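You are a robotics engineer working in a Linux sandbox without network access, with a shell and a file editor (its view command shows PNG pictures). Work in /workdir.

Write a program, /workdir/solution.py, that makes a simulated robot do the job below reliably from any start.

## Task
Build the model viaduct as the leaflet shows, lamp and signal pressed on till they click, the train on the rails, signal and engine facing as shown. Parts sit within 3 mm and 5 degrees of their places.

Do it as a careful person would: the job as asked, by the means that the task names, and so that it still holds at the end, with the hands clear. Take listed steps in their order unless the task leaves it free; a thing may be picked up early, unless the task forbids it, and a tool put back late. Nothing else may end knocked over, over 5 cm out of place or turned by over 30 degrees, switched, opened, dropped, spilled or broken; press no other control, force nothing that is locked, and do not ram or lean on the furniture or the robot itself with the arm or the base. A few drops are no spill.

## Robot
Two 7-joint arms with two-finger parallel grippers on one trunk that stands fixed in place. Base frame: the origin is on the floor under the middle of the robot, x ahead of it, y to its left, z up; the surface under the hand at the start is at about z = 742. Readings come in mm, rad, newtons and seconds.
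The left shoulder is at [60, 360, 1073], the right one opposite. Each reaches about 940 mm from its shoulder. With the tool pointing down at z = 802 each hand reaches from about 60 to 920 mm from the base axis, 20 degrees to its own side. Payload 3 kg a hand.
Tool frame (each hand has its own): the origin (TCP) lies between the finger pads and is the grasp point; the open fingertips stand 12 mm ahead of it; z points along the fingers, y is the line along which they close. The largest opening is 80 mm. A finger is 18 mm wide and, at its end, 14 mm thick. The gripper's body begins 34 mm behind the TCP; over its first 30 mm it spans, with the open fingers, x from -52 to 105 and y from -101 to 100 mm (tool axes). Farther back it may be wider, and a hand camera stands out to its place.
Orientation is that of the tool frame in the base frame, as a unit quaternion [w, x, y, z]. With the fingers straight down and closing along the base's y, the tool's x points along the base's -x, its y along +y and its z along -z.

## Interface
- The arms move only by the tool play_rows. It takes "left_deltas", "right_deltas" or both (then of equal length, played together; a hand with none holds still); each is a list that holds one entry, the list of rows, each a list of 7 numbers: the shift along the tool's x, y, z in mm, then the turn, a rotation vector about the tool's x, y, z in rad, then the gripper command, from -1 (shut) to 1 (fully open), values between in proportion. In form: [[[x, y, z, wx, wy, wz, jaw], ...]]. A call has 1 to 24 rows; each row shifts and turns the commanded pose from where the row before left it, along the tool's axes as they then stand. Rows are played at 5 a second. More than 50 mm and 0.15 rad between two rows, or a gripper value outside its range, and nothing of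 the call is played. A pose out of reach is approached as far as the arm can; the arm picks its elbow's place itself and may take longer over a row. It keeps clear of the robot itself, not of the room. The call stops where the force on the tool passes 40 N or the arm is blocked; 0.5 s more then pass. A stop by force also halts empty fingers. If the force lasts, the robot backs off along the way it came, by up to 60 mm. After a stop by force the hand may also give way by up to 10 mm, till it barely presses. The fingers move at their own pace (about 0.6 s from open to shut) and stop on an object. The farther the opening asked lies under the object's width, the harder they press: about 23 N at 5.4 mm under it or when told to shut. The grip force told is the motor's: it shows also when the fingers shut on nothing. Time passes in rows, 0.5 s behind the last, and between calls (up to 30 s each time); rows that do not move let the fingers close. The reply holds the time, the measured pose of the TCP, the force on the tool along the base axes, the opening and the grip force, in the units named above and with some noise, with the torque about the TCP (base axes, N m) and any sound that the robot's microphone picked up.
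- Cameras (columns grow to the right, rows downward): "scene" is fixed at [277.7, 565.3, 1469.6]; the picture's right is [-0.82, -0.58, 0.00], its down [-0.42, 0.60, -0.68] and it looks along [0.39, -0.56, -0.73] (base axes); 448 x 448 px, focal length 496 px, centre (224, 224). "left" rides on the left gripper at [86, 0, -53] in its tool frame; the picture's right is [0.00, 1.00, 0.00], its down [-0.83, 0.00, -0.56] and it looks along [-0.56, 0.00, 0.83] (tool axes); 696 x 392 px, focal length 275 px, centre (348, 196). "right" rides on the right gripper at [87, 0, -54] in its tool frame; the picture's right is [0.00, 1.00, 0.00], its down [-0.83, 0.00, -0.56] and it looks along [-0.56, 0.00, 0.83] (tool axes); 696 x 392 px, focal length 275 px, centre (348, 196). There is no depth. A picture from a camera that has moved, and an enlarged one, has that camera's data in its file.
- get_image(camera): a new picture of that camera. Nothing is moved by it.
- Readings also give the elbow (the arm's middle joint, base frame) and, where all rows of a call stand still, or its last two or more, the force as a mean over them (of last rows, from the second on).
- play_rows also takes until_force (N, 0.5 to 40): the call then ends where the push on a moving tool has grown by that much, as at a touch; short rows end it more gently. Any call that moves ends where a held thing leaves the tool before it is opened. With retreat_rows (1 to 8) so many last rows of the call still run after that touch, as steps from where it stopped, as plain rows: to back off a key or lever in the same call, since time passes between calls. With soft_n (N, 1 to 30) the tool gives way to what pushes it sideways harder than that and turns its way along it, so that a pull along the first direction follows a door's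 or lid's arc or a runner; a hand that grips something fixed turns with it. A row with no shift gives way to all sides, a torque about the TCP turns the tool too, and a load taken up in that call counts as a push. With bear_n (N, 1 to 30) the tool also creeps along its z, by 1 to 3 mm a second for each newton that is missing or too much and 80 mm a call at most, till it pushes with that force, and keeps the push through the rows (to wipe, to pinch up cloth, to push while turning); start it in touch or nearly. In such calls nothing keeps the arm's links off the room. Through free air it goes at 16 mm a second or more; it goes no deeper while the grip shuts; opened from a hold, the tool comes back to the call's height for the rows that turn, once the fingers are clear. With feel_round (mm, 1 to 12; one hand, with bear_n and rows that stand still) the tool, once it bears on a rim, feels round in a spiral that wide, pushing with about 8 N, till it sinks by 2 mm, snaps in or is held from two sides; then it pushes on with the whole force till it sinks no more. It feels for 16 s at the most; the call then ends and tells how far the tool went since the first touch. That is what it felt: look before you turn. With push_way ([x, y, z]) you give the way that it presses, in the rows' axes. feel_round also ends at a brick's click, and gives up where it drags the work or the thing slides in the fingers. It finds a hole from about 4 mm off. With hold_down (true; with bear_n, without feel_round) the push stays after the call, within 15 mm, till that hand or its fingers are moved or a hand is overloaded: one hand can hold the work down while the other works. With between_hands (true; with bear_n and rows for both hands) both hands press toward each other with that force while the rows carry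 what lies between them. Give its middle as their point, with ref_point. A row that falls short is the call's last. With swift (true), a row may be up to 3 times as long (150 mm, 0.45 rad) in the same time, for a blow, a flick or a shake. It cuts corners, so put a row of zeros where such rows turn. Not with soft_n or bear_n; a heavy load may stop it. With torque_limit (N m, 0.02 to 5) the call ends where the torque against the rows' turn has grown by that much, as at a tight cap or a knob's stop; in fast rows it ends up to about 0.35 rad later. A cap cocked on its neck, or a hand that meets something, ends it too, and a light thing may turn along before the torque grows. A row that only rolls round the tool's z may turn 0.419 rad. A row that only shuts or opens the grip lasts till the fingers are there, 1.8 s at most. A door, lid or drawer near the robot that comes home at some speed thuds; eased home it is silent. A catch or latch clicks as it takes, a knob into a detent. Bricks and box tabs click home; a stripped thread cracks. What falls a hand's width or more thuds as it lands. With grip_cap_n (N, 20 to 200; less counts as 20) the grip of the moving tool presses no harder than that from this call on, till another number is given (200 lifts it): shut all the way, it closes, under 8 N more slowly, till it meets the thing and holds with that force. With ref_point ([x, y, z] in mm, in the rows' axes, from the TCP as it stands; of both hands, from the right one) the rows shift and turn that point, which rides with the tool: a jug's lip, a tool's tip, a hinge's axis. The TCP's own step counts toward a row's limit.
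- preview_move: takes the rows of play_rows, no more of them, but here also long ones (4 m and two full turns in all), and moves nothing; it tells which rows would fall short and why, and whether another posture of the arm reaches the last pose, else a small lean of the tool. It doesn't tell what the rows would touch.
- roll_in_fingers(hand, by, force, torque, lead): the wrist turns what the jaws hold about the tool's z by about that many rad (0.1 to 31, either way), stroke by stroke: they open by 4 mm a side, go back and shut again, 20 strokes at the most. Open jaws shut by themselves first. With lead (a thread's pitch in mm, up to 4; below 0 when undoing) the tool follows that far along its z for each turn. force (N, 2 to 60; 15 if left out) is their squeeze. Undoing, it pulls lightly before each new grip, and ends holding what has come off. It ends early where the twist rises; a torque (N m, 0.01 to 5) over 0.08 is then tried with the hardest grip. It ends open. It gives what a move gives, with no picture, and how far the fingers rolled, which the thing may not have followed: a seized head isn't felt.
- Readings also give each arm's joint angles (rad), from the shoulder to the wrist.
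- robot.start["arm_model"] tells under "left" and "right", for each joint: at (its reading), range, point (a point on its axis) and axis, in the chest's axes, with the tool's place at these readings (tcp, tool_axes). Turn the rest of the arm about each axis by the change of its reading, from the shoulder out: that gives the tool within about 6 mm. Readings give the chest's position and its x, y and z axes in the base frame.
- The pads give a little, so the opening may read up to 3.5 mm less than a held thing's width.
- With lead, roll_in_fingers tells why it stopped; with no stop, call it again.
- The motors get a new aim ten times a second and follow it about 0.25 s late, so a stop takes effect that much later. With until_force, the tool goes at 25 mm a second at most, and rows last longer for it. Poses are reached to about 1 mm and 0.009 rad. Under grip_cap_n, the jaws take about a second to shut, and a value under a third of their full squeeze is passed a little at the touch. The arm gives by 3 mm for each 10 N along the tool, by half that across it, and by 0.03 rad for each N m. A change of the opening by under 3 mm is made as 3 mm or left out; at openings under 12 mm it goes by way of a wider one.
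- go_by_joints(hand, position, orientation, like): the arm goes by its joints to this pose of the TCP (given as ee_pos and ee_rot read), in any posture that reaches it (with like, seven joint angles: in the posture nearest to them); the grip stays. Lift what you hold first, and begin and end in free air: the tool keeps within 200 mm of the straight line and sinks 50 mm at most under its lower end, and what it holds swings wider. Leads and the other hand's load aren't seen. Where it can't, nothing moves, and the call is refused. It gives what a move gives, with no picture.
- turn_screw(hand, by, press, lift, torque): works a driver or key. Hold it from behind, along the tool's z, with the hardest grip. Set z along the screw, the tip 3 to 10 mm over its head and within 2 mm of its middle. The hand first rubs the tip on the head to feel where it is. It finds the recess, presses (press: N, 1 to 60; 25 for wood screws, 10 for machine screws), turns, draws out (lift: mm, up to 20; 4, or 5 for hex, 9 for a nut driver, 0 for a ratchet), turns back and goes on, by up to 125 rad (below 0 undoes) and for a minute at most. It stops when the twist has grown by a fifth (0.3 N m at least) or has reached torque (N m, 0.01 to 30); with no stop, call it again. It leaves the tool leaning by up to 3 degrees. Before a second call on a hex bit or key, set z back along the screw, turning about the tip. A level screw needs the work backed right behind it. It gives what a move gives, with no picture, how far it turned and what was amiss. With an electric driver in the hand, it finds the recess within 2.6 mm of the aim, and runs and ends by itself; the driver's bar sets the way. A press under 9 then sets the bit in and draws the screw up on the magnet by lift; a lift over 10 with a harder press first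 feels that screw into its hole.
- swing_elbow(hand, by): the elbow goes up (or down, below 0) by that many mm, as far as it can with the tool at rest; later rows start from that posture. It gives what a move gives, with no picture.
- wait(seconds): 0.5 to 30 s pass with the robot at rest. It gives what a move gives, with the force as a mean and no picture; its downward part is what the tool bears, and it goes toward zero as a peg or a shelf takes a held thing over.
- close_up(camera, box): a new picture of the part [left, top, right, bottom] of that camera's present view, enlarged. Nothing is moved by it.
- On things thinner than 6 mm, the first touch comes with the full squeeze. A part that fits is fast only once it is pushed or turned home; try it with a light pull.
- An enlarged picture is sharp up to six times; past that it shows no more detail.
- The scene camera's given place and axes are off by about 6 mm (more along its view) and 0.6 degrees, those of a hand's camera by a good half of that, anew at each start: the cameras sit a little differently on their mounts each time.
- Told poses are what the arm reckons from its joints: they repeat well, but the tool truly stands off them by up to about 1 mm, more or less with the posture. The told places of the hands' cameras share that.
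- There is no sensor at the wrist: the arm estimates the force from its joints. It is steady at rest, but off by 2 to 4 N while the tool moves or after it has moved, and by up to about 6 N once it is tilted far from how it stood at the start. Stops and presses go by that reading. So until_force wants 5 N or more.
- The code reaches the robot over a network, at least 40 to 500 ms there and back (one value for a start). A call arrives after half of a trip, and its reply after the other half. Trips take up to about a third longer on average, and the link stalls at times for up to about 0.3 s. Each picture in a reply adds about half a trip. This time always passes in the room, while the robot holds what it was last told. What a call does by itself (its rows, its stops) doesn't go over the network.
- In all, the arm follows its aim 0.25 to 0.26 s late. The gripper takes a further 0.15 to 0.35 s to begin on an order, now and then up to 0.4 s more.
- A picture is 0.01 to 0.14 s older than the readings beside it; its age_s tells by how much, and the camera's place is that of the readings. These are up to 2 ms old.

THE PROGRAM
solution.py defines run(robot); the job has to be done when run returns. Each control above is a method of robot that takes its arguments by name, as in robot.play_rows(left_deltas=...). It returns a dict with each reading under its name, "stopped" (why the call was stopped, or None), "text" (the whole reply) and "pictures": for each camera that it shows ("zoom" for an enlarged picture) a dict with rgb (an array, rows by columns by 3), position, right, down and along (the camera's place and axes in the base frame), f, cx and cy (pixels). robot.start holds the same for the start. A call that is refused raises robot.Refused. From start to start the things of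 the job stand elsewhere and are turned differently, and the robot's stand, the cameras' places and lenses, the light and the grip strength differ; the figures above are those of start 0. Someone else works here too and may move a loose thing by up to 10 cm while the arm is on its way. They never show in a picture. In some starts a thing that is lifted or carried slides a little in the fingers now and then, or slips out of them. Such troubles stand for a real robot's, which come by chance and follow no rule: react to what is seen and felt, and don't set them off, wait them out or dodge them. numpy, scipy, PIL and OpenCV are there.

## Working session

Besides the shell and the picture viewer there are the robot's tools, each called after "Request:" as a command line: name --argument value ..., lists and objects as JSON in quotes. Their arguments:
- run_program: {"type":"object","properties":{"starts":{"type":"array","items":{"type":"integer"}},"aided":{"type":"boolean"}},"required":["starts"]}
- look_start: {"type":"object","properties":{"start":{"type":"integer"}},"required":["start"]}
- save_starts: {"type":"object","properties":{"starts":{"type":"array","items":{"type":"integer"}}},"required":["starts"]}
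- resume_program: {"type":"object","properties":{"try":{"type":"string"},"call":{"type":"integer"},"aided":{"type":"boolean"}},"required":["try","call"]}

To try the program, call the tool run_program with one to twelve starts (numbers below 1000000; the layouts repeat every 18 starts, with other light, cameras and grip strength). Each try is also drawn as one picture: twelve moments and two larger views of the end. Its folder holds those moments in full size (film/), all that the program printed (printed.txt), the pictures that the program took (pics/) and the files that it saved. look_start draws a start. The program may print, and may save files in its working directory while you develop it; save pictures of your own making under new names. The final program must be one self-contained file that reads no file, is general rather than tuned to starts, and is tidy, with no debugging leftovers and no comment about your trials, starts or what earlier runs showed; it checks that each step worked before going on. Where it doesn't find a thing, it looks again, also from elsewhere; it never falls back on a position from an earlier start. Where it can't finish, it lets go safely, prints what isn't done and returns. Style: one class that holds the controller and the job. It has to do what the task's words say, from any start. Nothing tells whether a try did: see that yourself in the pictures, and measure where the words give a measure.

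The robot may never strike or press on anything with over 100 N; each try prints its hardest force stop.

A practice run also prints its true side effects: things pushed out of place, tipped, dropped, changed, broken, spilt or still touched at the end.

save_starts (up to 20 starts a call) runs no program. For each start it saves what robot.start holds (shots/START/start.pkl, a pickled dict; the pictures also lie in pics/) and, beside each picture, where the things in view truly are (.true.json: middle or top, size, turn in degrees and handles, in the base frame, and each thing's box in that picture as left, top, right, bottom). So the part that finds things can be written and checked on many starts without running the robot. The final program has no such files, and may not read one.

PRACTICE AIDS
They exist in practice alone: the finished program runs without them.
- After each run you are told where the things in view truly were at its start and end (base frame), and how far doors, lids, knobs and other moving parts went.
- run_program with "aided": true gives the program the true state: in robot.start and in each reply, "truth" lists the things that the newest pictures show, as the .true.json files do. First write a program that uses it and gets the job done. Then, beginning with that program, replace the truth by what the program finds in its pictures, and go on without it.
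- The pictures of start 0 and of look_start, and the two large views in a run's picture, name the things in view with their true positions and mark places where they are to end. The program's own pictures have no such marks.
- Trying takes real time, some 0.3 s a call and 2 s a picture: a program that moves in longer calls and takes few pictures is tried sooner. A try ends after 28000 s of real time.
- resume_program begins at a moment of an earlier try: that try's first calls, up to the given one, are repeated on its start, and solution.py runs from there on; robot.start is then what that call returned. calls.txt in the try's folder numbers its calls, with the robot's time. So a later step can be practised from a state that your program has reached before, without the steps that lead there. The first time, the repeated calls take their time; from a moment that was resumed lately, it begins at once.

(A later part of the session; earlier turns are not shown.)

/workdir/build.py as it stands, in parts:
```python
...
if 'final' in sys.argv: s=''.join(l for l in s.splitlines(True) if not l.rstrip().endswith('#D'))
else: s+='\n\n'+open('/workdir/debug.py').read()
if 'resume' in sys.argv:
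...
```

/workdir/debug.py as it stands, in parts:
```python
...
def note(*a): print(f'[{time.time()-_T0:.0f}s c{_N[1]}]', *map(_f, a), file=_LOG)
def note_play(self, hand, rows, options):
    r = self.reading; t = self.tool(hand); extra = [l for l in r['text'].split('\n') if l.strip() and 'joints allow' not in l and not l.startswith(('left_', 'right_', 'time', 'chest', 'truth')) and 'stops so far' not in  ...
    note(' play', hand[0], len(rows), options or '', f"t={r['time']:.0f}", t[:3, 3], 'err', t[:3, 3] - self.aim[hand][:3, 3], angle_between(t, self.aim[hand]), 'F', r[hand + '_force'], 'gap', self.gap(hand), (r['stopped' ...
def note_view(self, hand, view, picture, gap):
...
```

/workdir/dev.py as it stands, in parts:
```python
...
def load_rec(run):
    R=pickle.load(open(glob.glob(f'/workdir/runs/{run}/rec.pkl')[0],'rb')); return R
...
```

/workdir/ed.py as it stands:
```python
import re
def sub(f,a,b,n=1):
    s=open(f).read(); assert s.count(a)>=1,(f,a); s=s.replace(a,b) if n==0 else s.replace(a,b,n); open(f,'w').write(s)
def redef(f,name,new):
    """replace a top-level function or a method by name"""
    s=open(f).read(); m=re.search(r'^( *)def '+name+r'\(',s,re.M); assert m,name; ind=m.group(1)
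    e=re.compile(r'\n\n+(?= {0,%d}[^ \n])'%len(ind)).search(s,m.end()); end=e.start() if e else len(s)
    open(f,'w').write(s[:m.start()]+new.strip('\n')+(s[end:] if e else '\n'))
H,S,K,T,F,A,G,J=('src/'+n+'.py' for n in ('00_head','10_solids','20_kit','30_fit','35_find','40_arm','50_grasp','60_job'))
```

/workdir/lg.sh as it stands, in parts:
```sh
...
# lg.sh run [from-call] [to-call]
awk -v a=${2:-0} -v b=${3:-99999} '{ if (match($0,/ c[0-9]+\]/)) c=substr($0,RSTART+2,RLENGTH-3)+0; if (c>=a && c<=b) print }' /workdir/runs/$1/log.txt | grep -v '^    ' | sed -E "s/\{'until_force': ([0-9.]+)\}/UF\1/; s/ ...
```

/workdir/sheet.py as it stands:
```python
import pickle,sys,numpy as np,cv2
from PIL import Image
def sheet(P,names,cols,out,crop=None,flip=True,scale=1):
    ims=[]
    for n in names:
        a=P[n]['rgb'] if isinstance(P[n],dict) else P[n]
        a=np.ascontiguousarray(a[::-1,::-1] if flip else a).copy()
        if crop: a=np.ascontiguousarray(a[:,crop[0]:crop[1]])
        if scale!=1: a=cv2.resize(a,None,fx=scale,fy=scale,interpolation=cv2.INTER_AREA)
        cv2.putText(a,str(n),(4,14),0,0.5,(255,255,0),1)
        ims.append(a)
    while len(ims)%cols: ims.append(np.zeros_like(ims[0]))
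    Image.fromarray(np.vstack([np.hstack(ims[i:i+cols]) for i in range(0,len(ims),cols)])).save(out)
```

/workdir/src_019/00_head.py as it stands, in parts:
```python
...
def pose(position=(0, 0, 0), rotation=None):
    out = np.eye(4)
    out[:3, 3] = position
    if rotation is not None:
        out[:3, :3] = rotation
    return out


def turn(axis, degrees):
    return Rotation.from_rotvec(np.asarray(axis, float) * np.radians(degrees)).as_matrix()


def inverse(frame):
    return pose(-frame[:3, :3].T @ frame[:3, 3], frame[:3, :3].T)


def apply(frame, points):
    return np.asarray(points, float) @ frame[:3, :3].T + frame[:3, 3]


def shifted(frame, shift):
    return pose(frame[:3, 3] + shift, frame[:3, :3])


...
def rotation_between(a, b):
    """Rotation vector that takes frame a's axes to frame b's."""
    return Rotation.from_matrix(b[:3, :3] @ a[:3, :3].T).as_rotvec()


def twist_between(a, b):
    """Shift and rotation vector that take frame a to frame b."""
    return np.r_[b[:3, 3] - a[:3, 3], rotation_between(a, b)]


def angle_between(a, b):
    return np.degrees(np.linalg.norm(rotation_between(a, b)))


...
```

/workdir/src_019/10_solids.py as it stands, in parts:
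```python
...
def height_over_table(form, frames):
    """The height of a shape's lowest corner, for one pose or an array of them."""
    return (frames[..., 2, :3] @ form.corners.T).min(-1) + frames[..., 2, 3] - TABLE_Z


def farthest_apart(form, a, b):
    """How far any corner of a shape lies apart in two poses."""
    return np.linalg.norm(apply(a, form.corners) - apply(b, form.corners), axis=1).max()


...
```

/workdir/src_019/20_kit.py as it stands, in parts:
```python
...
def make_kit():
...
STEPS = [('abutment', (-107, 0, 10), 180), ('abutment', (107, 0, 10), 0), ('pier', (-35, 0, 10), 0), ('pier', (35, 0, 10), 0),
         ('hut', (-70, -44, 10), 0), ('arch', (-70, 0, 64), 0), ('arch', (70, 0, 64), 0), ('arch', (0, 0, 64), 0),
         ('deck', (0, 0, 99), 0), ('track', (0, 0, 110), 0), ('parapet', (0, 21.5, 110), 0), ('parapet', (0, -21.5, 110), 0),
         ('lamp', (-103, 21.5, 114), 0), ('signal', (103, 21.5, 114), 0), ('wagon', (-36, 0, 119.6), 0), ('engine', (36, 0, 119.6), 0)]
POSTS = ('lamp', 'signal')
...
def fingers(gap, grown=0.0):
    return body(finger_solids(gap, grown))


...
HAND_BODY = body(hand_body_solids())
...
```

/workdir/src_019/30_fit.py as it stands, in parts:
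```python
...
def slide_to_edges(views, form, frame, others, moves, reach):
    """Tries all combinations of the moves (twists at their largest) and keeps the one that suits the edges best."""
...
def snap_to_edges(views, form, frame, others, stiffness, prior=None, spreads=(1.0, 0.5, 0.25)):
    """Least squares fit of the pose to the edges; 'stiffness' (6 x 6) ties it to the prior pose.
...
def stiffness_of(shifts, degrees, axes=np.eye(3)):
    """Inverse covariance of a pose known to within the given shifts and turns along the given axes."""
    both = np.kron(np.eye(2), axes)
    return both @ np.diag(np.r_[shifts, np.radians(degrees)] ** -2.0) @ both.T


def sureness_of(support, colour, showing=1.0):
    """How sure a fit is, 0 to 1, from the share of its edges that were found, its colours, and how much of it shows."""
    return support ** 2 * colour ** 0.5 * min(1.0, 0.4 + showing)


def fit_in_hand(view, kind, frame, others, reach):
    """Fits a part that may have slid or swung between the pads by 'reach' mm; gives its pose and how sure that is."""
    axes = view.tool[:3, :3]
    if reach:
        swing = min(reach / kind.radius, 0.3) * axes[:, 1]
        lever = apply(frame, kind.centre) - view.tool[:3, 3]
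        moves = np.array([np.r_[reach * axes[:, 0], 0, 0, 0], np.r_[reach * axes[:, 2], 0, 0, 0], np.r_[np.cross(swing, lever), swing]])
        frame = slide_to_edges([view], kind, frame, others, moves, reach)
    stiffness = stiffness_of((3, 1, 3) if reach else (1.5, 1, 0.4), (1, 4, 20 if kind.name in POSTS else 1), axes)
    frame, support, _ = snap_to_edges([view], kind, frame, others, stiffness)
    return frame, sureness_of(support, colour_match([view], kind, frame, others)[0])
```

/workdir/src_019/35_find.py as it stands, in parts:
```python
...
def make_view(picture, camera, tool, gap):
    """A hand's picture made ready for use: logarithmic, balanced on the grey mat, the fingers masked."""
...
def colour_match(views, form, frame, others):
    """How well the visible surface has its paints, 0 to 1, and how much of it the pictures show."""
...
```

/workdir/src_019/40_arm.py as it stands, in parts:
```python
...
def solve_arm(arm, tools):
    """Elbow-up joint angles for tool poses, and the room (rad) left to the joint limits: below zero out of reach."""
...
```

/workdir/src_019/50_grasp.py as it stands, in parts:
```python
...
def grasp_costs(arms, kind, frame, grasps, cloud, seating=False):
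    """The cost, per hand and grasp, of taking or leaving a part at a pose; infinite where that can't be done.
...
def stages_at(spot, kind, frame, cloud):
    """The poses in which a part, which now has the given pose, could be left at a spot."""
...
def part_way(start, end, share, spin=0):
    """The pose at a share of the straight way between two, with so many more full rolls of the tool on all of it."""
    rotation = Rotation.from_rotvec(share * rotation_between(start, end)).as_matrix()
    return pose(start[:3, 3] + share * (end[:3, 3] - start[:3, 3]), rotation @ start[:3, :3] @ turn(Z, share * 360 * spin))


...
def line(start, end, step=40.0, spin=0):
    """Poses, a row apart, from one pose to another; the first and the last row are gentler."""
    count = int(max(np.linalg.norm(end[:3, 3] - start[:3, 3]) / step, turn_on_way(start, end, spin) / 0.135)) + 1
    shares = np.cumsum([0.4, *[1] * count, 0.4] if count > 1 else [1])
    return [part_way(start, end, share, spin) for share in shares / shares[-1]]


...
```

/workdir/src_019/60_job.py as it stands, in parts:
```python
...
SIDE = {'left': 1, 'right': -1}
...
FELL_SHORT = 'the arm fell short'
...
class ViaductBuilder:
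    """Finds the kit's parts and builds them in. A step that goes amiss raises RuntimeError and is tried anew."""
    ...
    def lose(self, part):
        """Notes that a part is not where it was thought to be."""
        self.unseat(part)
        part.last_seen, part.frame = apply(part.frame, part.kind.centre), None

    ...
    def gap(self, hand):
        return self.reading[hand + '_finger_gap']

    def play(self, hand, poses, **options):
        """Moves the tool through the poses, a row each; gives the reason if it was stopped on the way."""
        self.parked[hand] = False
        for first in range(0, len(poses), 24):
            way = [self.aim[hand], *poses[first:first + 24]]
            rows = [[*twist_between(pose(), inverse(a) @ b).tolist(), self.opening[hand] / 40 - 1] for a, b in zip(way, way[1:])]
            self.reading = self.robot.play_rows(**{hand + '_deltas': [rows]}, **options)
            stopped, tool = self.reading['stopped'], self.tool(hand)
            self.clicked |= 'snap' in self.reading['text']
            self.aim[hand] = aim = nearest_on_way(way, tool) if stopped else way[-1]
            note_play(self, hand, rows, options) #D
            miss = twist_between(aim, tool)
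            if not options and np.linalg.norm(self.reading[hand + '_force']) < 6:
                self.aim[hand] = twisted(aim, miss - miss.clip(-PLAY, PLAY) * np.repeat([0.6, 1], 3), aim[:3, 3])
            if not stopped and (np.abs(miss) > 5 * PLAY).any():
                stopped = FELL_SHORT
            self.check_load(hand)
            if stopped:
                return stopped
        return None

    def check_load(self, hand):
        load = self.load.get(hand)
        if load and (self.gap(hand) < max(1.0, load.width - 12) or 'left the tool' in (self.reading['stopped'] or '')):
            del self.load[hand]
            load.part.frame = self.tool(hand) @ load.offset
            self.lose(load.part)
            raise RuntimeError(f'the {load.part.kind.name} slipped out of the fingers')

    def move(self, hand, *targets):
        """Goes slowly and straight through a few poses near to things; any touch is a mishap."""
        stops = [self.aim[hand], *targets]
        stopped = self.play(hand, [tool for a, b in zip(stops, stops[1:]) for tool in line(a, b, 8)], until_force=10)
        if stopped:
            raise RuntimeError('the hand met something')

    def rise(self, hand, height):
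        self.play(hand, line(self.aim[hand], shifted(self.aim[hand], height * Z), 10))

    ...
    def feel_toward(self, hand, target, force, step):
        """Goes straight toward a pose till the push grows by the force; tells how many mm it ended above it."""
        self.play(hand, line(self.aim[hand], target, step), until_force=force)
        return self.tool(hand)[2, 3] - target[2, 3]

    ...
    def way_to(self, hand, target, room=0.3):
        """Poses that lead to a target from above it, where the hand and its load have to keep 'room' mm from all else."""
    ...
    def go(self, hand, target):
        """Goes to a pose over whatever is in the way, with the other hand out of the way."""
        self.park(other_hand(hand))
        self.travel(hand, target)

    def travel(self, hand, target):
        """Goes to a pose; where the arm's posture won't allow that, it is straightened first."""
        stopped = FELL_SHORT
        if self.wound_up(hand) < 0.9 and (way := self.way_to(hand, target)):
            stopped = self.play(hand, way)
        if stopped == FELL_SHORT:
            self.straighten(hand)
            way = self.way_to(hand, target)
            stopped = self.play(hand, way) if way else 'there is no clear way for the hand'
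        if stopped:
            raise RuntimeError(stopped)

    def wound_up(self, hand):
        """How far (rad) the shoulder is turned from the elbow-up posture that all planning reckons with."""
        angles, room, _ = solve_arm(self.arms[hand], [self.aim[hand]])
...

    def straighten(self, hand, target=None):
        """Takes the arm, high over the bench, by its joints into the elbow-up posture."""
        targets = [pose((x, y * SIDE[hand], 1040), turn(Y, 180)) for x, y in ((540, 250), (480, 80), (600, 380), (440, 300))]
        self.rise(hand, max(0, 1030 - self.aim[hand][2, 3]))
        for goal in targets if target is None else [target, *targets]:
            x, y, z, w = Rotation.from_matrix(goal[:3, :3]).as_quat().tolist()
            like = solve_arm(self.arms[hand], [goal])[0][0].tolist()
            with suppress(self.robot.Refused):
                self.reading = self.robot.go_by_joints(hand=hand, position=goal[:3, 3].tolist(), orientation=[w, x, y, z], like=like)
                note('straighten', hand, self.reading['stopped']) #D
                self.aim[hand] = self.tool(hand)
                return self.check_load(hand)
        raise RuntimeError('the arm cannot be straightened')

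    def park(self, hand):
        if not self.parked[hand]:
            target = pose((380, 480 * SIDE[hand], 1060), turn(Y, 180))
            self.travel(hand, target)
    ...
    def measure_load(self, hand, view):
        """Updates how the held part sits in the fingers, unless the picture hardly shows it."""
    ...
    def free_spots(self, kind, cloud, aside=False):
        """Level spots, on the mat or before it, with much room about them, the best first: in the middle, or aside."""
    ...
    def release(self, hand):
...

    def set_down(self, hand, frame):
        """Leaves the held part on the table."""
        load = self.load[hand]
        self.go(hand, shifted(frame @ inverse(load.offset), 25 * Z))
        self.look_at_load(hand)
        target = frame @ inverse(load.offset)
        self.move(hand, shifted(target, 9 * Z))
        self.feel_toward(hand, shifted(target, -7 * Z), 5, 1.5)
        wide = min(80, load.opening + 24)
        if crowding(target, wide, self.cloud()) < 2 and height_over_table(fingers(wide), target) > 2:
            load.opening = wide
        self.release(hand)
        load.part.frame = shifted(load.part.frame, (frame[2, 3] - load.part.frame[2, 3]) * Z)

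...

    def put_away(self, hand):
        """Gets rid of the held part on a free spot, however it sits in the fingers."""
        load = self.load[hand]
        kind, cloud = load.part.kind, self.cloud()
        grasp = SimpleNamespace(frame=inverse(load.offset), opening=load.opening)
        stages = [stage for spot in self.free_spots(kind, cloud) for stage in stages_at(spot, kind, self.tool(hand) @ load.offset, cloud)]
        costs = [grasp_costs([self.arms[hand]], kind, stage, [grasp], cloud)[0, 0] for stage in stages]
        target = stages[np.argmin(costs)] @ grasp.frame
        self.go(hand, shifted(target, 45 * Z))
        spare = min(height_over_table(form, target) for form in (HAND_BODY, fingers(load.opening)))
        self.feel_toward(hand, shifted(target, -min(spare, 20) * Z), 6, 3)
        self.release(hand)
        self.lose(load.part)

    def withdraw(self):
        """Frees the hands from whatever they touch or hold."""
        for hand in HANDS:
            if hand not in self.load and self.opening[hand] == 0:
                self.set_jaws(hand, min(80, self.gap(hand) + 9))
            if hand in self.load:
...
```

```bash
cd /workdir; cat > p40.py <<'EOF'
from ed import *
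# 1 travel
sub(J,'''            way = [self.aim[hand], *poses[first:first + 24]]
            rows = [[*twist_between(pose(), inverse(a) @ b).tolist(), self.opening[hand] / 40 - 1] for a, b in zip(way, way[1:])]
            self.reading = self.robot.play_rows(**{hand + '_deltas': [rows]}, **options)
''','''            way = [self.aim[hand], *poses[first:first + 24]]
            self.reading = self.robot.play_rows(**self.deltas(hand, way), **options)
''')
sub(J,"note_play(self, hand, rows, options) #D","note_play(self, hand, way[1:], options) #D")
sub(J,'''    def play(self, hand, poses, **options):''','''    def deltas(self, hand, way):
        """The robot's argument for the rows that lead from each pose of a way to the next."""
        jaw = self.opening[hand] / 40 - 1
        return {hand + '_deltas': [[[*twist_between(pose(), inverse(a) @ b).tolist(), jaw] for a, b in zip(way, way[1:])]]}

    def gets_through(self, hand, poses):
        """Whether the arm, from the posture that it has, can follow the poses."""
        way = [self.aim[hand], *poses[::-1 - len(poses) // 24][::-1]]
        with suppress(self.robot.Refused):
            return 'every row is in reach' in self.robot.preview_move(**self.deltas(hand, way))['text']
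        return False

    def play(self, hand, poses, **options):''')
redef(J,'travel','''
    def travel(self, hand, target):
        """Goes to a pose; where the arm's posture won't allow that, it is straightened first."""
        stopped, way = FELL_SHORT, self.way_to(hand, target)
        if way and (self.wound_up(hand) < 0.9 or hand in self.load and self.gets_through(hand, way)):
            stopped = self.play(hand, way)
        if stopped == FELL_SHORT:
            self.straighten(hand)
            way = self.way_to(hand, target)
            stopped = self.play(hand, way) if way else 'there is no clear way for the hand'
        if stopped:
            raise RuntimeError(stopped)
''')
redef(J,'straighten','''
    def straighten(self, hand, target=None):
        """Takes the arm, high over the bench, by its joints into the elbow-up posture."""
        goals = [pose((x, y * SIDE[hand], 1040), turn(Y, 180)) for x, y in ((540, 250), (480, 80), (600, 380), (440, 300))]
        self.rise(hand, max(0, 1030 - self.aim[hand][2, 3]))
        for _ in range(3):
            for goal in goals if target is None else [target, *goals]:
                x, y, z, w = Rotation.from_matrix(goal[:3, :3]).as_quat().tolist()
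                like = solve_arm(self.arms[hand], [goal])[0][0].tolist()
                with suppress(self.robot.Refused):
                    self.reading = self.robot.go_by_joints(hand=hand, position=goal[:3, 3].tolist(), orientation=[w, x, y, z], like=like)
                    note('straighten', hand, self.reading['stopped']) #D
                    self.aim[hand] = self.tool(hand)
                    return self.check_load(hand)
            self.play(hand, line(self.aim[hand], part_way(self.aim[hand], goals[0], 0.5), 25))
        raise RuntimeError('the arm cannot be straightened')
''')
# 2
sub(J,'''        target = frame @ inverse(load.offset)
        self.move(hand, shifted(target, 9 * Z))''','''        target = frame @ inverse(load.offset)
        if angle_between(target, self.aim[hand]) > 12:
            raise RuntimeError(f'the {load.part.kind.name} has swung round in the fingers')
        self.move(hand, shifted(target, 9 * Z))''')
redef(J,'put_away','''
    def put_away(self, hand):
        """Gets rid of the held part on a free spot: lying as it can rest if possible, else just as it hangs."""
        load = self.load[hand]
        kind, cloud, jaws = load.part.kind, self.cloud(), fingers(load.opening)
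        grasp, spots = SimpleNamespace(frame=inverse(load.offset), opening=load.opening), self.free_spots(kind, cloud)
        stages = [stage for spot in spots for stage in stages_at(spot, kind, self.tool(hand) @ load.offset, cloud)]
        costs = [grasp_costs([self.arms[hand]], kind, stage, [grasp], cloud)[0, 0] for stage in stages]
        targets = [stages[i] @ grasp.frame for i in np.argsort(costs)[:12] if np.isfinite(costs[i])]
        for spot, heading in product(spots, (0, 45, -45, 90, -90)):
            tool = pose(spot, turn(Z, heading) @ turn(Y, 180))
            targets.append(shifted(tool, -min(height_over_table(kind, tool @ load.offset), height_over_table(jaws, tool)) * Z))
        target = next((target for target in targets if self.way_to(hand, shifted(target, 12 * Z))), targets[0])
        self.go(hand, shifted(target, 45 * Z))
        spare = min(height_over_table(form, target) for form in (HAND_BODY, jaws))
        self.feel_toward(hand, shifted(target, -min(spare, 20) * Z), 6, 3)
        self.release(hand)
        self.lose(load.part)
''')
# 4
sub(K,"('parapet', (0, 21.5, 110), 0), ('parapet', (0, -21.5, 110), 0)","('parapet', (0, 21.5, 109), 0), ('parapet', (0, -21.5, 109), 0)")
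sub('debug.py',"'gap', self.gap(hand), (r","'gap', self.gap(hand), 'el', int(r[hand + '_elbow'][2]), (r")
EOF
python p40.py; grep -n "seat\b\|\.seat(" src/60_job.py; grep -h "built v" runs/019_*/log.txt | awk '{print $5}' | sort | uniq -c; for r in runs/019_*; do grep -E "built v[0-9]+ (parapet|track|deck|lamp|signal|wagon|engine)" $r/log.txt | sed -E 's/^\[[^]]*\] built //; s/<.*> //' ; done | sort -k2,2 | cut -c1-90
```

```text
64:        self.unseat(part)
70:    def unseat(self, part):
358:                    self.unseat(part)
489:        seat = [1.5 * self.costs_at(kind, self.base.frame @ slot.place @ twin, grasps, later, True) + unfit for twin in twins]
490:        return SimpleNamespace(part=part, slot=slot, grasps=grasps, twins=twins, seat=np.array(seat), later=later,
495:        return best_for_each_move(part.kind, options.grasps, np.vstack([options.take, *options.seat]))
499:        part, twins, leave = options.part, options.twins, options.seat.copy()
509:                leave = np.concatenate([options.seat, between + REGRASP_COST + (onward.clip(0, 99) if early else onward)])
694:    def seat(self, hand, slot, twin, views, height):
714:            if self.seat(hand, slot, twin, views, height):
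     12 abutment
     18 arch
      6 deck
      6 engine
      6 hut
      6 lamp
     12 parapet
     12 pier
      6 signal
      6 track
      6 wagon
v59 deck 0.73 d [-0.5  0.5  0.3] [-0.1  0.1  0.5]
v62 deck 0.73 d [-1.1  2.8 -0.1] [ 0.2 -0.2  0. ]
v63 deck 0.56 d [-0.9 -1.3 -0.3] [-0.   0.   0.3]
v64 deck 0.69 d [-0.1 -0.1  0.2] [ 0.1 -0.1  0.2]
v64 deck 0.90 d [-0.6 -0.2 -0.2] [-0.1 -0.  -0.1]
v72 deck 0.91 d [-0.5 -0.3  0.6] [-0.1 -0.   0.6]
v106 engine 0.73 d [ 0.   0.3 -0.4] [-0.2  0.2  0.2]
v110 engine 0.75 d [0.1 0.  0. ] [-0.3 -0.3 -0.2]
v110 engine 0.77 d [-0.2 -1.  -0.8] [0.3 0.  0. ]
v110 engine 0.77 d [-0.5  0.2 -0.6] [-0.6 -0.4  0.1]
v127 engine 0.82 d [-0.3 -0.  -0.4] [-0.7 -1.   0. ]
v96 engine 0.69 d [ 0.2  1.4 -0.8] [-0.2  0.8  0.5]
v112 lamp 0.95 d [ 0.3  0.8 -0.7] [-0.3 -0.3  2.8]
v80 lamp 0.96 d [ 0.1  1.7 -1.5] [-1.3 -0.  -4.4]
v85 lamp 0.99 d [-0.5  0.7 -0.9] [-0.5 -0.7  0.2]
v87 lamp 0.94 d [ 1.2  1.7 -3.2] [-0.8  0.6 -0.1]
v92 lamp 0.97 d [-0.5  1.1 -0.8] [-1.1 -0.9  1.5]
v96 lamp 0.97 d [-0.7  0.4 -0.8] [-0.2 -0.7 -0.6]
v100 parapet 0.72 d [-0.6 -0.2 -2.2] [ 0.3 -0.6  0. ]
v67 parapet 0.98 d [ 0.2 -0.2 -1.3] [ 0.3  0.2 -0. ]
v71 parapet 0.83 d [ 0.   0.6 -3. ] [ 0.9 -0.1 -0. ]
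v72 parapet 0.87 d [ 0.4 -0.1 -2.5] [0.7 0.1 0.1]
v72 parapet 0.88 d [ 0.2 -0.3 -2.5] [0.6 0.9 0.1]
v72 parapet 0.89 d [ 0.2  0.4 -2.9] [ 0.8  1.  -0.1]
v79 parapet 0.80 d [-0.3  0.1 -1.9] [ 0.5 -0.6 -0. ]
v79 parapet 0.81 d [ 0.4 -0.2 -1.1] [ 0.  -0.7 -0.1]
v80 parapet 0.74 d [-0.1  0.3 -1.7] [ 0.5  0.2 -0.1]
v84 parapet 0.85 d [-0.1  0.6 -1.6] [ 0.1 -0.   0.1]
v88 parapet 0.75 d [ 0.3 -1.9 -0.9] [ 0.6 -0.9  0.2]
v88 parapet 0.87 d [ 0.2  0.3 -2.5] [ 0.5  0.  -0.1]
v102 signal 0.89 d [-0.3  0.4  0.3] [-0.5 -0.9 -0.2]
v102 signal 0.91 d [-0.2 -0.1  0.8] [-0.2 -0.5  1.2]
v102 signal 0.97 d [-0.   1.1 -0.2] [-1.3 -0.   1. ]
v119 signal 0.94 d [-0.3  0.7  1.4] [ 0.6 -0.7 -0.1]
v88 signal 0.84 d [ 0.1  1.3 -1.7] [-0.4  0.1 -0.2]
v98 signal 0.90 d [-0.3  0.   0.1] [-0.4 -0.2  3.8]
v63 track 0.88 d [ 0.3  0.2 -0.9] [-0.1  0.2 -0.1]
v67 track 0.90 d [ 0.3 -0.1 -0.7] [-0.1  0.6  0. ]
v68 track 0.88 d [ 0.2 -0.3 -0.7] [-0.1  0.2 -0.2]
v68 track 0.89 d [-0.4  0.2 -0.7] [-0.  -0.2 -0. ]
v79 track 0.92 d [ 0.1 -0.1 -0.6] [-0.   0.2  0.1]
v84 track 0.92 d [-0.3  0.  -0.4] [0.2 0.3 0. ]
v102 wagon 0.80 d [-0.2 -0.2  1.6] [ 0.3 -0.2  0.4]
v106 wagon 0.85 d [-0.1 -0.9  1.3] [-0.1 -0.4  0.6]
v106 wagon 0.90 d [-0.2 -0.8  1.3] [-0.3 -0.5 -0.1]
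v106 wagon 0.93 d [ 0.7 -0.   1. ] [-0.5 -0.6 -0.2]
v123 wagon 0.82 d [0.3 0.3 1.9] [ 0.3 -0.5 -0.3]
v92 wagon 0.86 d [-0.2  0.1  1.8] [-0.7 -1.  -0.4]
```

```bash
cd /workdir; for r in runs/019_start33 runs/019_start27; do grep -E "PLAN|until_force': 7|miss|pressed" $r/log.txt | grep -A3 -E "miss" | grep -E "PLAN|until_force': 7" | sed -E 's/^\[[^]]*\]//; s/stopped in row/STOP/' | cut -c1-150 | tail -22; done
```

```text
  play r 9 {'until_force': 7} t=586 [ 542.9 -358.3  758.7] err [-0.8  0.1  0.1] 0.45 F [-1.4, 0.6, 3.1] gap 32.80  
  play r 11 {'until_force': 7} t=603 [694.  -94.3 868.9] err [-0.3  0.5  1.1] 0.46 F [-1.3, 0.5, 4.6] gap 23.00  
 PLAN parapet right cost 4.19 w 8.20 lean 2 0 from <620.1,-300.8,741.7 yaw91.8 tilt1.6> to slot
  play r 10 {'until_force': 7} t=620 [ 619.2 -282.9  766.6] err [0.2 0.2 0.3] 0.52 F [-1.0, 0.0, 1.6] gap 16.90  
  play r 11 {'until_force': 7} t=644 [714.6 -84.2 877.4] err [0.1 0.3 1.6] 0.46 F [-0.6, -0.3, 5.4] gap 7.20  
 PLAN parapet right cost 3.90 w 8.20 lean 1 1 from <650.7,-328.6,743.5 yaw-90.1 tilt1.2> to slot
  play r 9 {'until_force': 7} t=671 [ 651.7 -347.9  767.3] err [ 1.1 -1.2  0.1] 0.33 F [-0.3, -0.2, 3.1] gap 17.30  
  play r 11 {'until_force': 7} t=689 [669.6 -82.9 881.2] err [-0.5  0.7  0. ] 0.66 F [-0.9, -1.3, 2.7] gap 7.20 STOP 9 (right hand): the force on the 
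  play r 11 {'until_force': 7} t=696 [670.2 -83.9 876. ] err [ 0.1 -0.   2.2] 0.66 F [2.0, 1.0, 6.2] gap 7.20  
 PLAN lamp right cost 29.17 w 4.60 lean 4 4 from <699.2,-376.4,750.5 yaw-95.9 tilt94.5> to <464.1,-19.4,748.3 yaw-125.9 tilt94.5>
  play r 9 {'until_force': 7} t=711 [ 704.1 -346.7  756.5] err [ 0.5 -0.1  0. ] 0.75 F [-2.0, -0.5, 2.1] gap 17.30  
 PLAN lamp right cost 28.46 w 4.60 lean 4 4 from <648.0,-421.3,750.4 yaw-138.7 tilt93.6> to <471.7,-23.3,748.0 yaw-108.7 tilt93.6>
  play r 10 {'until_force': 7} t=741 [ 670.5 -401.6  756.6] err [-0.4 -0.8 -0.2] 0.47 F [-2.4, -0.3, 3.3] gap 16.90  
 PLAN lamp left cost 19.22 w 4.60 lean 30 63 from <471.0,-23.6,748.0 yaw-106.6 tilt93.4> to <479.0,0.0,740.0 yaw60.0 tilt0.0>
 PLAN signal left cost 20.39 w 4.60 lean 29 66 from <375.5,-201.9,748.3 yaw81.2 tilt95.4> to <475.2,0.0,740.0 yaw180.0 tilt0.0>
  play l 9 {'until_force': 7} t=868 [ 414.8 -208.3  755.1] err [-0.7  0.3 -0.5] 0.21 F [-1.0, 0.7, 2.8] gap 39.20  
 PLAN wagon right cost 0.19 w 23.90 lean 1 1 from <731.7,-291.9,743.9 yaw-26.1 tilt1.2> to slot
  play r 10 {'until_force': 7} t=967 [ 732.9 -290.6  768. ] err [ 1.2  1.1 -0.3] 0.40 F [-1.9, -0.9, 2.8] gap 33.10  
  play r 11 {'until_force': 7} t=988 [694.1 -29.  887.5] err [0.1 0.1 3.9] 0.59 F [-1.7, -0.1, 7.5] gap 23.40  
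 PLAN engine right cost 1.86 w 24.20 lean 16 15 from <808.8,-353.0,742.1 yaw58.5 tilt0.9> to slot
  play r 10 {'until_force': 7} t=1005 [ 807.3 -356.7  770.7] err [0.6 0.3 0.5] 0.59 F [-1.7, -0.9, 2.7] gap 33.50  
  play r 11 {'until_force': 7} t=1031 [694.3 -96.1 890.1] err [ 0.3 -0.3  2.9] 0.47 F [-2.7, -0.1, 6.9] gap 23.80  
  play l 9 {'until_force': 7} t=553 [742.4 -41.4 836.2] err [0.3 0.7 3.1] 0.24 F [-1.2, -0.7, 5.0] gap 36.00  
 PLAN deck left cost 0.14 w 58.20 lean 0 0 from <452.6,-89.8,740.0 yaw0.1 tilt0.3> to slot
  play l 11 {'until_force': 7} t=588 [742.7 -47.6 856.6] err [-0.4 -0.2  2.7] 0.24 F [0.0, 0.5, 4.8] gap 57.60  
 PLAN track right cost 4.29 w 24.20 lean 0 0 from <616.7,-306.7,743.6 yaw-82.8 tilt0.2> to slot
  play r 9 {'until_force': 7} t=609 [ 620.7 -336.4  758.8] err [-0.5  0.1 -0.7] 0.23 F [-2.8, 0.9, 1.5] gap 32.80  
  play r 11 {'until_force': 7} t=630 [742.5 -95.2 868.6] err [0.7 0.  1.9] 0.16 F [-2.3, 0.6, 4.6] gap 22.80  
 PLAN parapet right cost 3.90 w 8.20 lean 1 0 from <784.8,-406.1,743.1 yaw7.0 tilt0.5> to slot
  play r 10 {'until_force': 7} t=646 [ 765.6 -409.   767.6] err [-1.1 -0.7 -0.3] 0.30 F [-1.0, 1.3, 1.0] gap 16.80  
  play r 11 {'until_force': 7} t=669 [763.7 -84.7 877.5] err [-0.1 -0.   1.2] 0.57 F [-0.3, -0.2, 2.0] gap 7.00  
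 PLAN parapet right cost 3.91 w 8.20 lean 2 0 from <673.3,-361.1,742.7 yaw92.9 tilt2.3> to slot
  play r 10 {'until_force': 7} t=686 [ 671.  -342.7  768.1] err [-0.2  0.2  0.2] 0.21 F [0.0, 0.8, 0.3] gap 17.00  
  play r 11 {'until_force': 7} t=709 [720.4 -83.  877. ] err [0.5 0.4 1.2] 0.51 F [-2.5, 2.2, 5.0] gap 7.00  
 PLAN lamp right cost 22.37 w 4.60 lean 28 66 from <721.5,-226.5,750.1 yaw118.3 tilt94.2> to <502.0,-0.0,740.0 yaw-60.0 tilt0.0>
  play r 9 {'until_force': 7} t=745 [ 738.9 -258.   759.4] err [-0.2 -0.1  0.6] 0.27 F [-2.9, 2.0, 0.4] gap 39.00  
 PLAN signal right cost 29.70 w 4.60 lean 6 6 from <746.8,-323.3,751.2 yaw103.9 tilt95.7> to <479.5,-16.4,748.3 yaw133.9 tilt95.7>
  play r 9 {'until_force': 7} t=817 [ 775.5 -315.7  756.7] err [-0.8  0.6 -0.5] 0.22 F [0.3, 1.2, 0.2] gap 16.60  
 PLAN wagon right cost 0.19 w 23.90 lean 1 0 from <807.6,-257.0,743.2 yaw173.2 tilt1.2> to slot
  play r 10 {'until_force': 7} t=924 [ 807.6 -255.3  768. ] err [-0.5  0.2 -0.4] 0.51 F [-1.1, 2.9, 0.6] gap 33.00  
  play r 11 {'until_force': 7} t=950 [741.3 -29.  887.5] err [0.  0.5 0. ] 0.77 F [-2.7, 2.5, 2.7] gap 23.10 STOP 11 (right hand): the force on the to
 PLAN engine right cost 0.32 w 24.20 lean 0 0 from <502.7,-240.2,740.0 yaw-90.2 tilt0.2> to slot
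  play r 9 {'until_force': 7} t=963 [ 502.2 -239.   765.8] err [-0.1  0.4  0.2] 0.47 F [-0.9, 2.1, 0.1] gap 33.10  
  play r 11 {'until_force': 7} t=982 [741.6 -98.2 887.4] err [0.1 0.5 0. ] 0.55 F [-0.2, 0.7, 2.0] gap 23.50 STOP 11 (right hand): the force on the to
```

```bash
cd /workdir; cat > p41.py <<'EOF'
from ed import *
redef(T,'fit_in_hand','''
def fit_in_hand(view, kind, frame, others, reach):
    """Fits a part that may have slid or swung between the pads by 'reach' mm; gives its pose and how sure that is."""
    axes = view.tool[:3, :3]
    if reach:
        swing = min(reach / kind.radius, 0.3) * axes[:, 1]
        lever = apply(frame, kind.centre) - view.tool[:3, 3]
        moves = np.array([np.r_[reach * axes[:, 0], 0, 0, 0], np.r_[reach * axes[:, 2], 0, 0, 0], np.r_[np.cross(swing, lever), swing]])
        frame = slide_to_edges([view], kind, frame, others, moves, reach)
    stiffness = stiffness_of((3, 1, 3) if reach else (1.5, 1, 0.4), (1, 4, 1), axes)
    if kind.name in POSTS:
        spin = np.r_[0, 0, 0, frame[:3, 2]]
        stiffness = np.linalg.inv(np.linalg.inv(stiffness) + np.radians(SPIN) ** 2 * np.outer(spin, spin))
    frame, support, _ = snap_to_edges([view], kind, frame, others, stiffness)
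    return frame, sureness_of(support, *colour_match([view], kind, frame, others))
''')
sub(T,"def fit_in_hand","SPIN = 1.5\n\n\ndef fit_in_hand")
EOF
python p41.py
cat > d23.py <<'EOF'
"""all recorded in-hand pictures: how much shows"""
from dev import *
K=make_kit(); L=[]
for run in sorted(glob.glob('runs/01[79]_*/rec.pkl')):
    name=run.split('/')[1]; R=load_rec(name); V={r['n']:r for r in R if r['what']=='view'}
    S=[r for r in R if r['what']=='state']
    for r in R:
        if r['what']=='load':
            st=pickle.loads([s for s in S if s['call']<=V[r['n']]['call']][-1]['blob'])
            others=[('base',st['base'])]+[(n,p[0]) for (n,_,_),p in zip(STEPS,st['parts']) if p[0] is not None and (p[1] is not None or n!=r['name'])]
            L.append(dict(run=name,n=r['n'],name=r['name'],prior=r['prior'],frame=r['frame'],sure=r['sure'],others=others,view={k:x for k,x in V[r['n']].items() if k!='truth'}))
pickle.dump(L,open('v/loads.pkl','wb')); print(len(L))
D={}
for l in L:
    r=l['view']; v=make_view(dict(rgb=cv2.imdecode(r['jpg'],1),f=r['f'],cx=r['cx'],cy=r['cy']),r['camera'],r['tool'],r['gap'])
    c,s=colour_match([v],K[l['name']],l['prior'],[(K[n],T) for n,T in l['others']])
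    lean=np.degrees(np.arccos(-v.tool[2,2]))
    D.setdefault(l['name']+(' lean' if lean>45 else ''),[]).append(s)
for n,v in sorted(D.items()): print(n,len(v),np.percentile(v,[0,10,50,90]).round(2))
EOF
export OMP_NUM_THREADS=1 OPENBLAS_NUM_THREADS=1; python d23.py
```

```text
483
abutment 46 [0.6  0.89 0.93 0.94]
arch 54 [0.64 0.91 0.99 1.  ]
deck 25 [0.55 0.62 0.68 0.72]
engine 17 [0.79 0.84 0.98 1.  ]
hut 168 [0.75 0.98 0.98 1.  ]
lamp 23 [0.61 0.61 0.82 0.96]
lamp lean 8 [0.52 0.53 0.57 0.58]
parapet 37 [0.68 0.74 0.79 0.91]
pier 45 [0.88 0.95 0.96 0.98]
signal 21 [0.54 0.61 0.69 0.83]
signal lean 9 [0.31 0.39 0.46 0.52]
track 16 [0.66 0.66 0.7  0.78]
wagon 14 [0.95 0.96 0.97 1.  ]
```

```bash
cd /workdir; cat > d24.py <<'EOF'
"""re-run measure_load on the recorded pictures"""
from dev import *
import dev
K=make_kit(); L=pickle.load(open('v/loads.pkl','rb')); names=sys.argv[1].split(',')
RES=[None]
dev.note_fit=lambda w,v,k,f,s,p: RES.__setitem__(0,(f,s))
for l in L:
    if l['name'] not in names: continue
    r=l['view']; v=make_view(dict(rgb=cv2.imdecode(r['jpg'],1),f=r['f'],cx=r['cx'],cy=r['cy']),r['camera'],r['tool'],r['gap']); k=K[l['name']]
    B=SimpleNamespace(load={'h':SimpleNamespace(part=SimpleNamespace(kind=k),offset=inverse(v.tool)@l['prior'])},things=lambda:[(K[n],T) for n,T in l['others']])
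    RES[0]=(l['prior'],-1)
    try: ViaductBuilder.measure_load(B,'h',v); e=''
    except RuntimeError as x: e='ERR'
    f,s=RES[0]; t=v.tool[:3,:3]
    def d(f): return f"{((apply(f,k.centre)-apply(l['prior'],k.centre))@t).round(1)} {(np.degrees(rotation_between(l['prior'],f))@t).round(0)}"
    if len(sys.argv)>2 or farthest_apart(k,f,l['frame'])>.6 or s<.5: print(l['run'][-2:],l['n'],l['name'],'lean',round(np.degrees(np.arccos(-t[2,2]))),'old %.2f'%l['sure'],d(l['frame']),'new %.2f'%s,d(f),e)
EOF
export OMP_NUM_THREADS=1 OPENBLAS_NUM_THREADS=1; python d24.py signal all > v/a.txt & python d24.py lamp,track; wait; cat v/a.txt
```

```text
13 100 lamp lean 63 old 0.73 [0.5 0.3 0. ] [ 0.  0. -2.] new 0.65 [ 0.3 -0.3  0. ] [ 0. -0. -0.] 
t7 73 lamp lean 63 old 0.83 [ 0.7  0.3 -1.3] [-0.  0.  0.] new 0.77 [-0.8  0.3 -0.1] [-0. -0.  0.] 
23 108 lamp lean 63 old 0.88 [-0.1 -0.1  0. ] [0. 0. 3.] new 0.86 [-0.2  0.7 -0. ] [ 0. -0.  0.] 
27 76 lamp lean 66 old 0.77 [-0.9 -0.4  0.2] [-0.  0. -1.] new 0.75 [-0.4 -0.6 -0.1] [-0.  0. -0.] 
30 83 lamp lean 63 old 0.89 [0.6 0.1 0. ] [ 0. -1.  1.] new 0.80 [ 0.1  0.3 -0. ] [ 0. -2.  0.] 
34 24 lamp lean 24 old 0.21 [ 3.8 -0.7  2. ] [-0. -4. -1.] new 0.10 [-0.3 -0.6 -0. ] [-0.  0. -0.] ERR
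34 66 track lean 1 old 0.39 [ 0.5 -1.1 -0. ] [0. 2. 0.] new 0.39 [ 0.5 -1.1 -0. ] [0. 2. 0.] 
34 81 lamp lean 63 old 0.86 [-0.4 -0.1  0.5] [ 0.  1. -4.] new 0.85 [-0.1 -1.1 -0. ] [-0.  0. -0.] 
t1 22 signal lean 66 old 0.84 [-0.   0.3  0. ] [0. 1. 0.] new 0.73 [-0.   0.3  0. ] [0. 1. 0.] 
13 106 signal lean 66 old 0.93 [-2.  -0.1  2. ] [-0. -1. -2.] new 0.63 [ 0.4 -0.6  0.1] [ 0. -1. -0.] 
13 108 signal lean 16 old 0.81 [-0.2 -0.7 -0.1] [-0.  1. -0.] new 0.83 [-0.2 -0.7 -0.1] [-0.  1. -0.] 
13 109 signal lean 14 old 0.84 [ 0.1 -0.  -0. ] [0. 0. 0.] new 0.86 [ 0.1 -0.  -0. ] [0. 0. 0.] 
t8 24 signal lean 0 old 0.79 [-0.2  0.9 -0.1] [-0. -0. -0.] new 0.79 [ 0.5  0.9 -0.7] [-0. -0.  0.] 
23 24 signal lean 16 old 0.55 [1.2 0.1 0.1] [-0. -2.  2.] new 0.44 [1.4 0.7 0.1] [-0. -1.  0.] 
23 114 signal lean 66 old 0.92 [-0.6  0.  -0. ] [-0.  2.  1.] new 0.67 [-0.6  0.2 -0. ] [-0.  2.  0.] 
23 117 signal lean 15 old 0.71 [-0.   0.8 -0. ] [-0.  0. -0.] new 0.70 [-0.   0.8 -0. ] [-0.  0. -0.] 
23 118 signal lean 15 old 0.78 [ 0.1  0.  -0. ] [-0.  0.  0.] new 0.79 [ 0.2  0.  -0.1] [-0. -0.  0.] 
27 82 signal lean 6 old 0.82 [-0.3 -0.4 -0.1] [-0. -0. -1.] new 0.67 [-0.3 -0.7 -0.1] [ 0. -0. -0.] 
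27 84 signal lean 66 old 0.77 [-0.3 -0.3 -0. ] [-0.  1. -1.] new 0.71 [-0.2 -0.6 -0. ] [-0.  1. -0.] 
27 86 signal lean 15 old 0.77 [ 0.1 -0.6 -0. ] [ 0.  1. -1.] new 0.78 [ 0.1 -0.6 -0. ] [ 0.  1. -0.] 
27 87 signal lean 13 old 0.76 [ 0. -0. -0.] [0. 0. 1.] new 0.76 [ 0. -0. -0.] [0. 0. 0.] 
28 98 signal lean 66 old 0.86 [-0.1 -0.4 -0. ] [-0. -1.  1.] new 0.81 [-0.1 -0.  -0. ] [-0. -1.  0.] 
28 100 signal lean 14 old 0.90 [0.2 0.2 0. ] [0. 0. 0.] new 0.90 [0.2 0.2 0. ] [-0.  0.  0.] 
28 101 signal lean 15 old 0.93 [0.1 0.  0. ] [-0. -0. -0.] new 0.93 [0.1 0.  0. ] [-0. -0. -0.] 
30 22 signal lean 16 old 0.91 [3.8 0.4 1.5] [-0.  0. -0.] new 0.91 [3.8 0.4 1.5] [-0.  0. -0.] 
30 98 signal lean 66 old 0.80 [-0.1  0.2 -0. ] [-0. -0.  0.] new 0.73 [-0.1  0.3 -0. ] [-0. -0.  0.] 
30 100 signal lean 15 old 0.84 [1.4 0.3 0.1] [ 0.  1. -0.] new 0.84 [1.4 0.3 0.1] [ 0.  1. -0.] 
30 101 signal lean 14 old 0.76 [ 0.1 -0.  -0. ] [ 0. -0.  0.] new 0.76 [ 0.1 -0.  -0. ] [ 0. -0.  0.] 
33 22 signal lean 16 old 0.93 [4.6 0.5 1.6] [0. 1. 0.] new 0.87 [4.6 0.5 1.6] [ 0.  1. -0.] 
33 94 signal lean 66 old 0.35 [-0.6  0.2 -0.1] [0. 1. 1.] new 0.30 [-0.5  0.5 -0.1] [0. 1. 0.] 
33 100 signal lean 14 old 0.88 [0.5 0.4 0.1] [-0. -0.  0.] new 0.88 [0.5 0.4 0. ] [-0. -0.  0.] 
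33 101 signal lean 13 old 0.82 [ 0.  0. -0.] [ 0.  0. -0.] new 0.82 [ 0.  0. -0.] [ 0.  0. -0.] 
34 26 signal lean 6 old 0.81 [-0.5 -1.  -0. ] [ 0. -0. -1.] new 0.76 [-0.5 -0.9 -0.1] [ 0. -0. -0.] 
34 87 signal lean 66 old 0.89 [-13.    0.  -22.6] [  1. -80.   1.] new 0.33 [-2.8 -0.4  1.2] [ 0.  1. -0.] 
34 92 signal lean 6 old 0.48 [ 0.1 -0.6 -0. ] [-0.  0. -2.] new 0.51 [ 0.4 -1.2  0. ] [-1.  1. -0.] 
34 94 signal lean 63 old 0.94 [ 0.1 -0.1  0. ] [-0.  1. -0.] new 0.66 [ 0.1 -0.1  0. ] [-0.  1.  0.] 
34 96 signal lean 15 old 0.40 [ 0.3 -0.7  0. ] [ 0. -0.  3.] new 0.23 [ 0.2 -0.3  0. ] [ 0. -1.  0.] 
34 97 signal lean 15 old 0.41 [-0.1  0.  -0. ] [0. 0. 1.] new 0.48 [ 0.   0.1 -0. ] [ 0.  0. -0.] 
```

```bash
cd /workdir; cat zf.py; export OMP_NUM_THREADS=1; python zf.py 34:24:p 34:87:p 34:96:p 34:66:p 33:94:p 34:97:p
```

```text
from dev import *
# zf.py run:n[:p|:r] ...  overlay of the fitted (or :p prior) pose; run may be a start number of the newest run
K=make_kit(); ims={}; RR={}
for a in sys.argv[1:]:
    run,n=a.split(':')[:2]; n=int(n); run=sorted(glob.glob(f'runs/*_start{run}'))[-1][5:] if run.isdigit() else run
    R=RR.setdefault(run,None) or load_rec(run); RR[run]=R; v=rec_view(R,n); r=[r for r in R if r.get('n')==n and r['what']!='view' and r['name']!='asm'][0]
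    k=K[r['name']]; T=r['prior'] if ':p' in a else r['frame']
    px=project(v,apply(T,k.corners))[0].clip(0,(696,392)); lo,hi=px.min(0)-15,px.max(0)+15; s=440/(hi-lo).max(); c=(lo+hi)/2
    M=np.array([[s,0,220-s*c[0]],[0,s,220-s*c[1]]]); img=cv2.warpAffine(v.rgb,M,(440,440),flags=cv2.INTER_CUBIC)
    img=(255*(img/255)**.7).astype(np.uint8)
    t=trace_edges(v,k,T,[],1,.3); P=apply(T,k.edges.points[t.index]);H=k.edges.half[t.index]@T[:3,:3].T*.5
    if ':r' not in a:
      for p,q in zip(project(v,P-H)[0]@M[:,:2].T+M[:,2],project(v,P+H)[0]@M[:,:2].T+M[:,2]): cv2.line(img,tuple(np.rint(p*16).astype(int)),tuple(np.rint(q*16).astype(int)),(0,255,255),1,cv2.LINE_AA,4)
    ims[a]=img
sheet(ims,list(ims),min(3,len(ims)),'v/fit.png')
```

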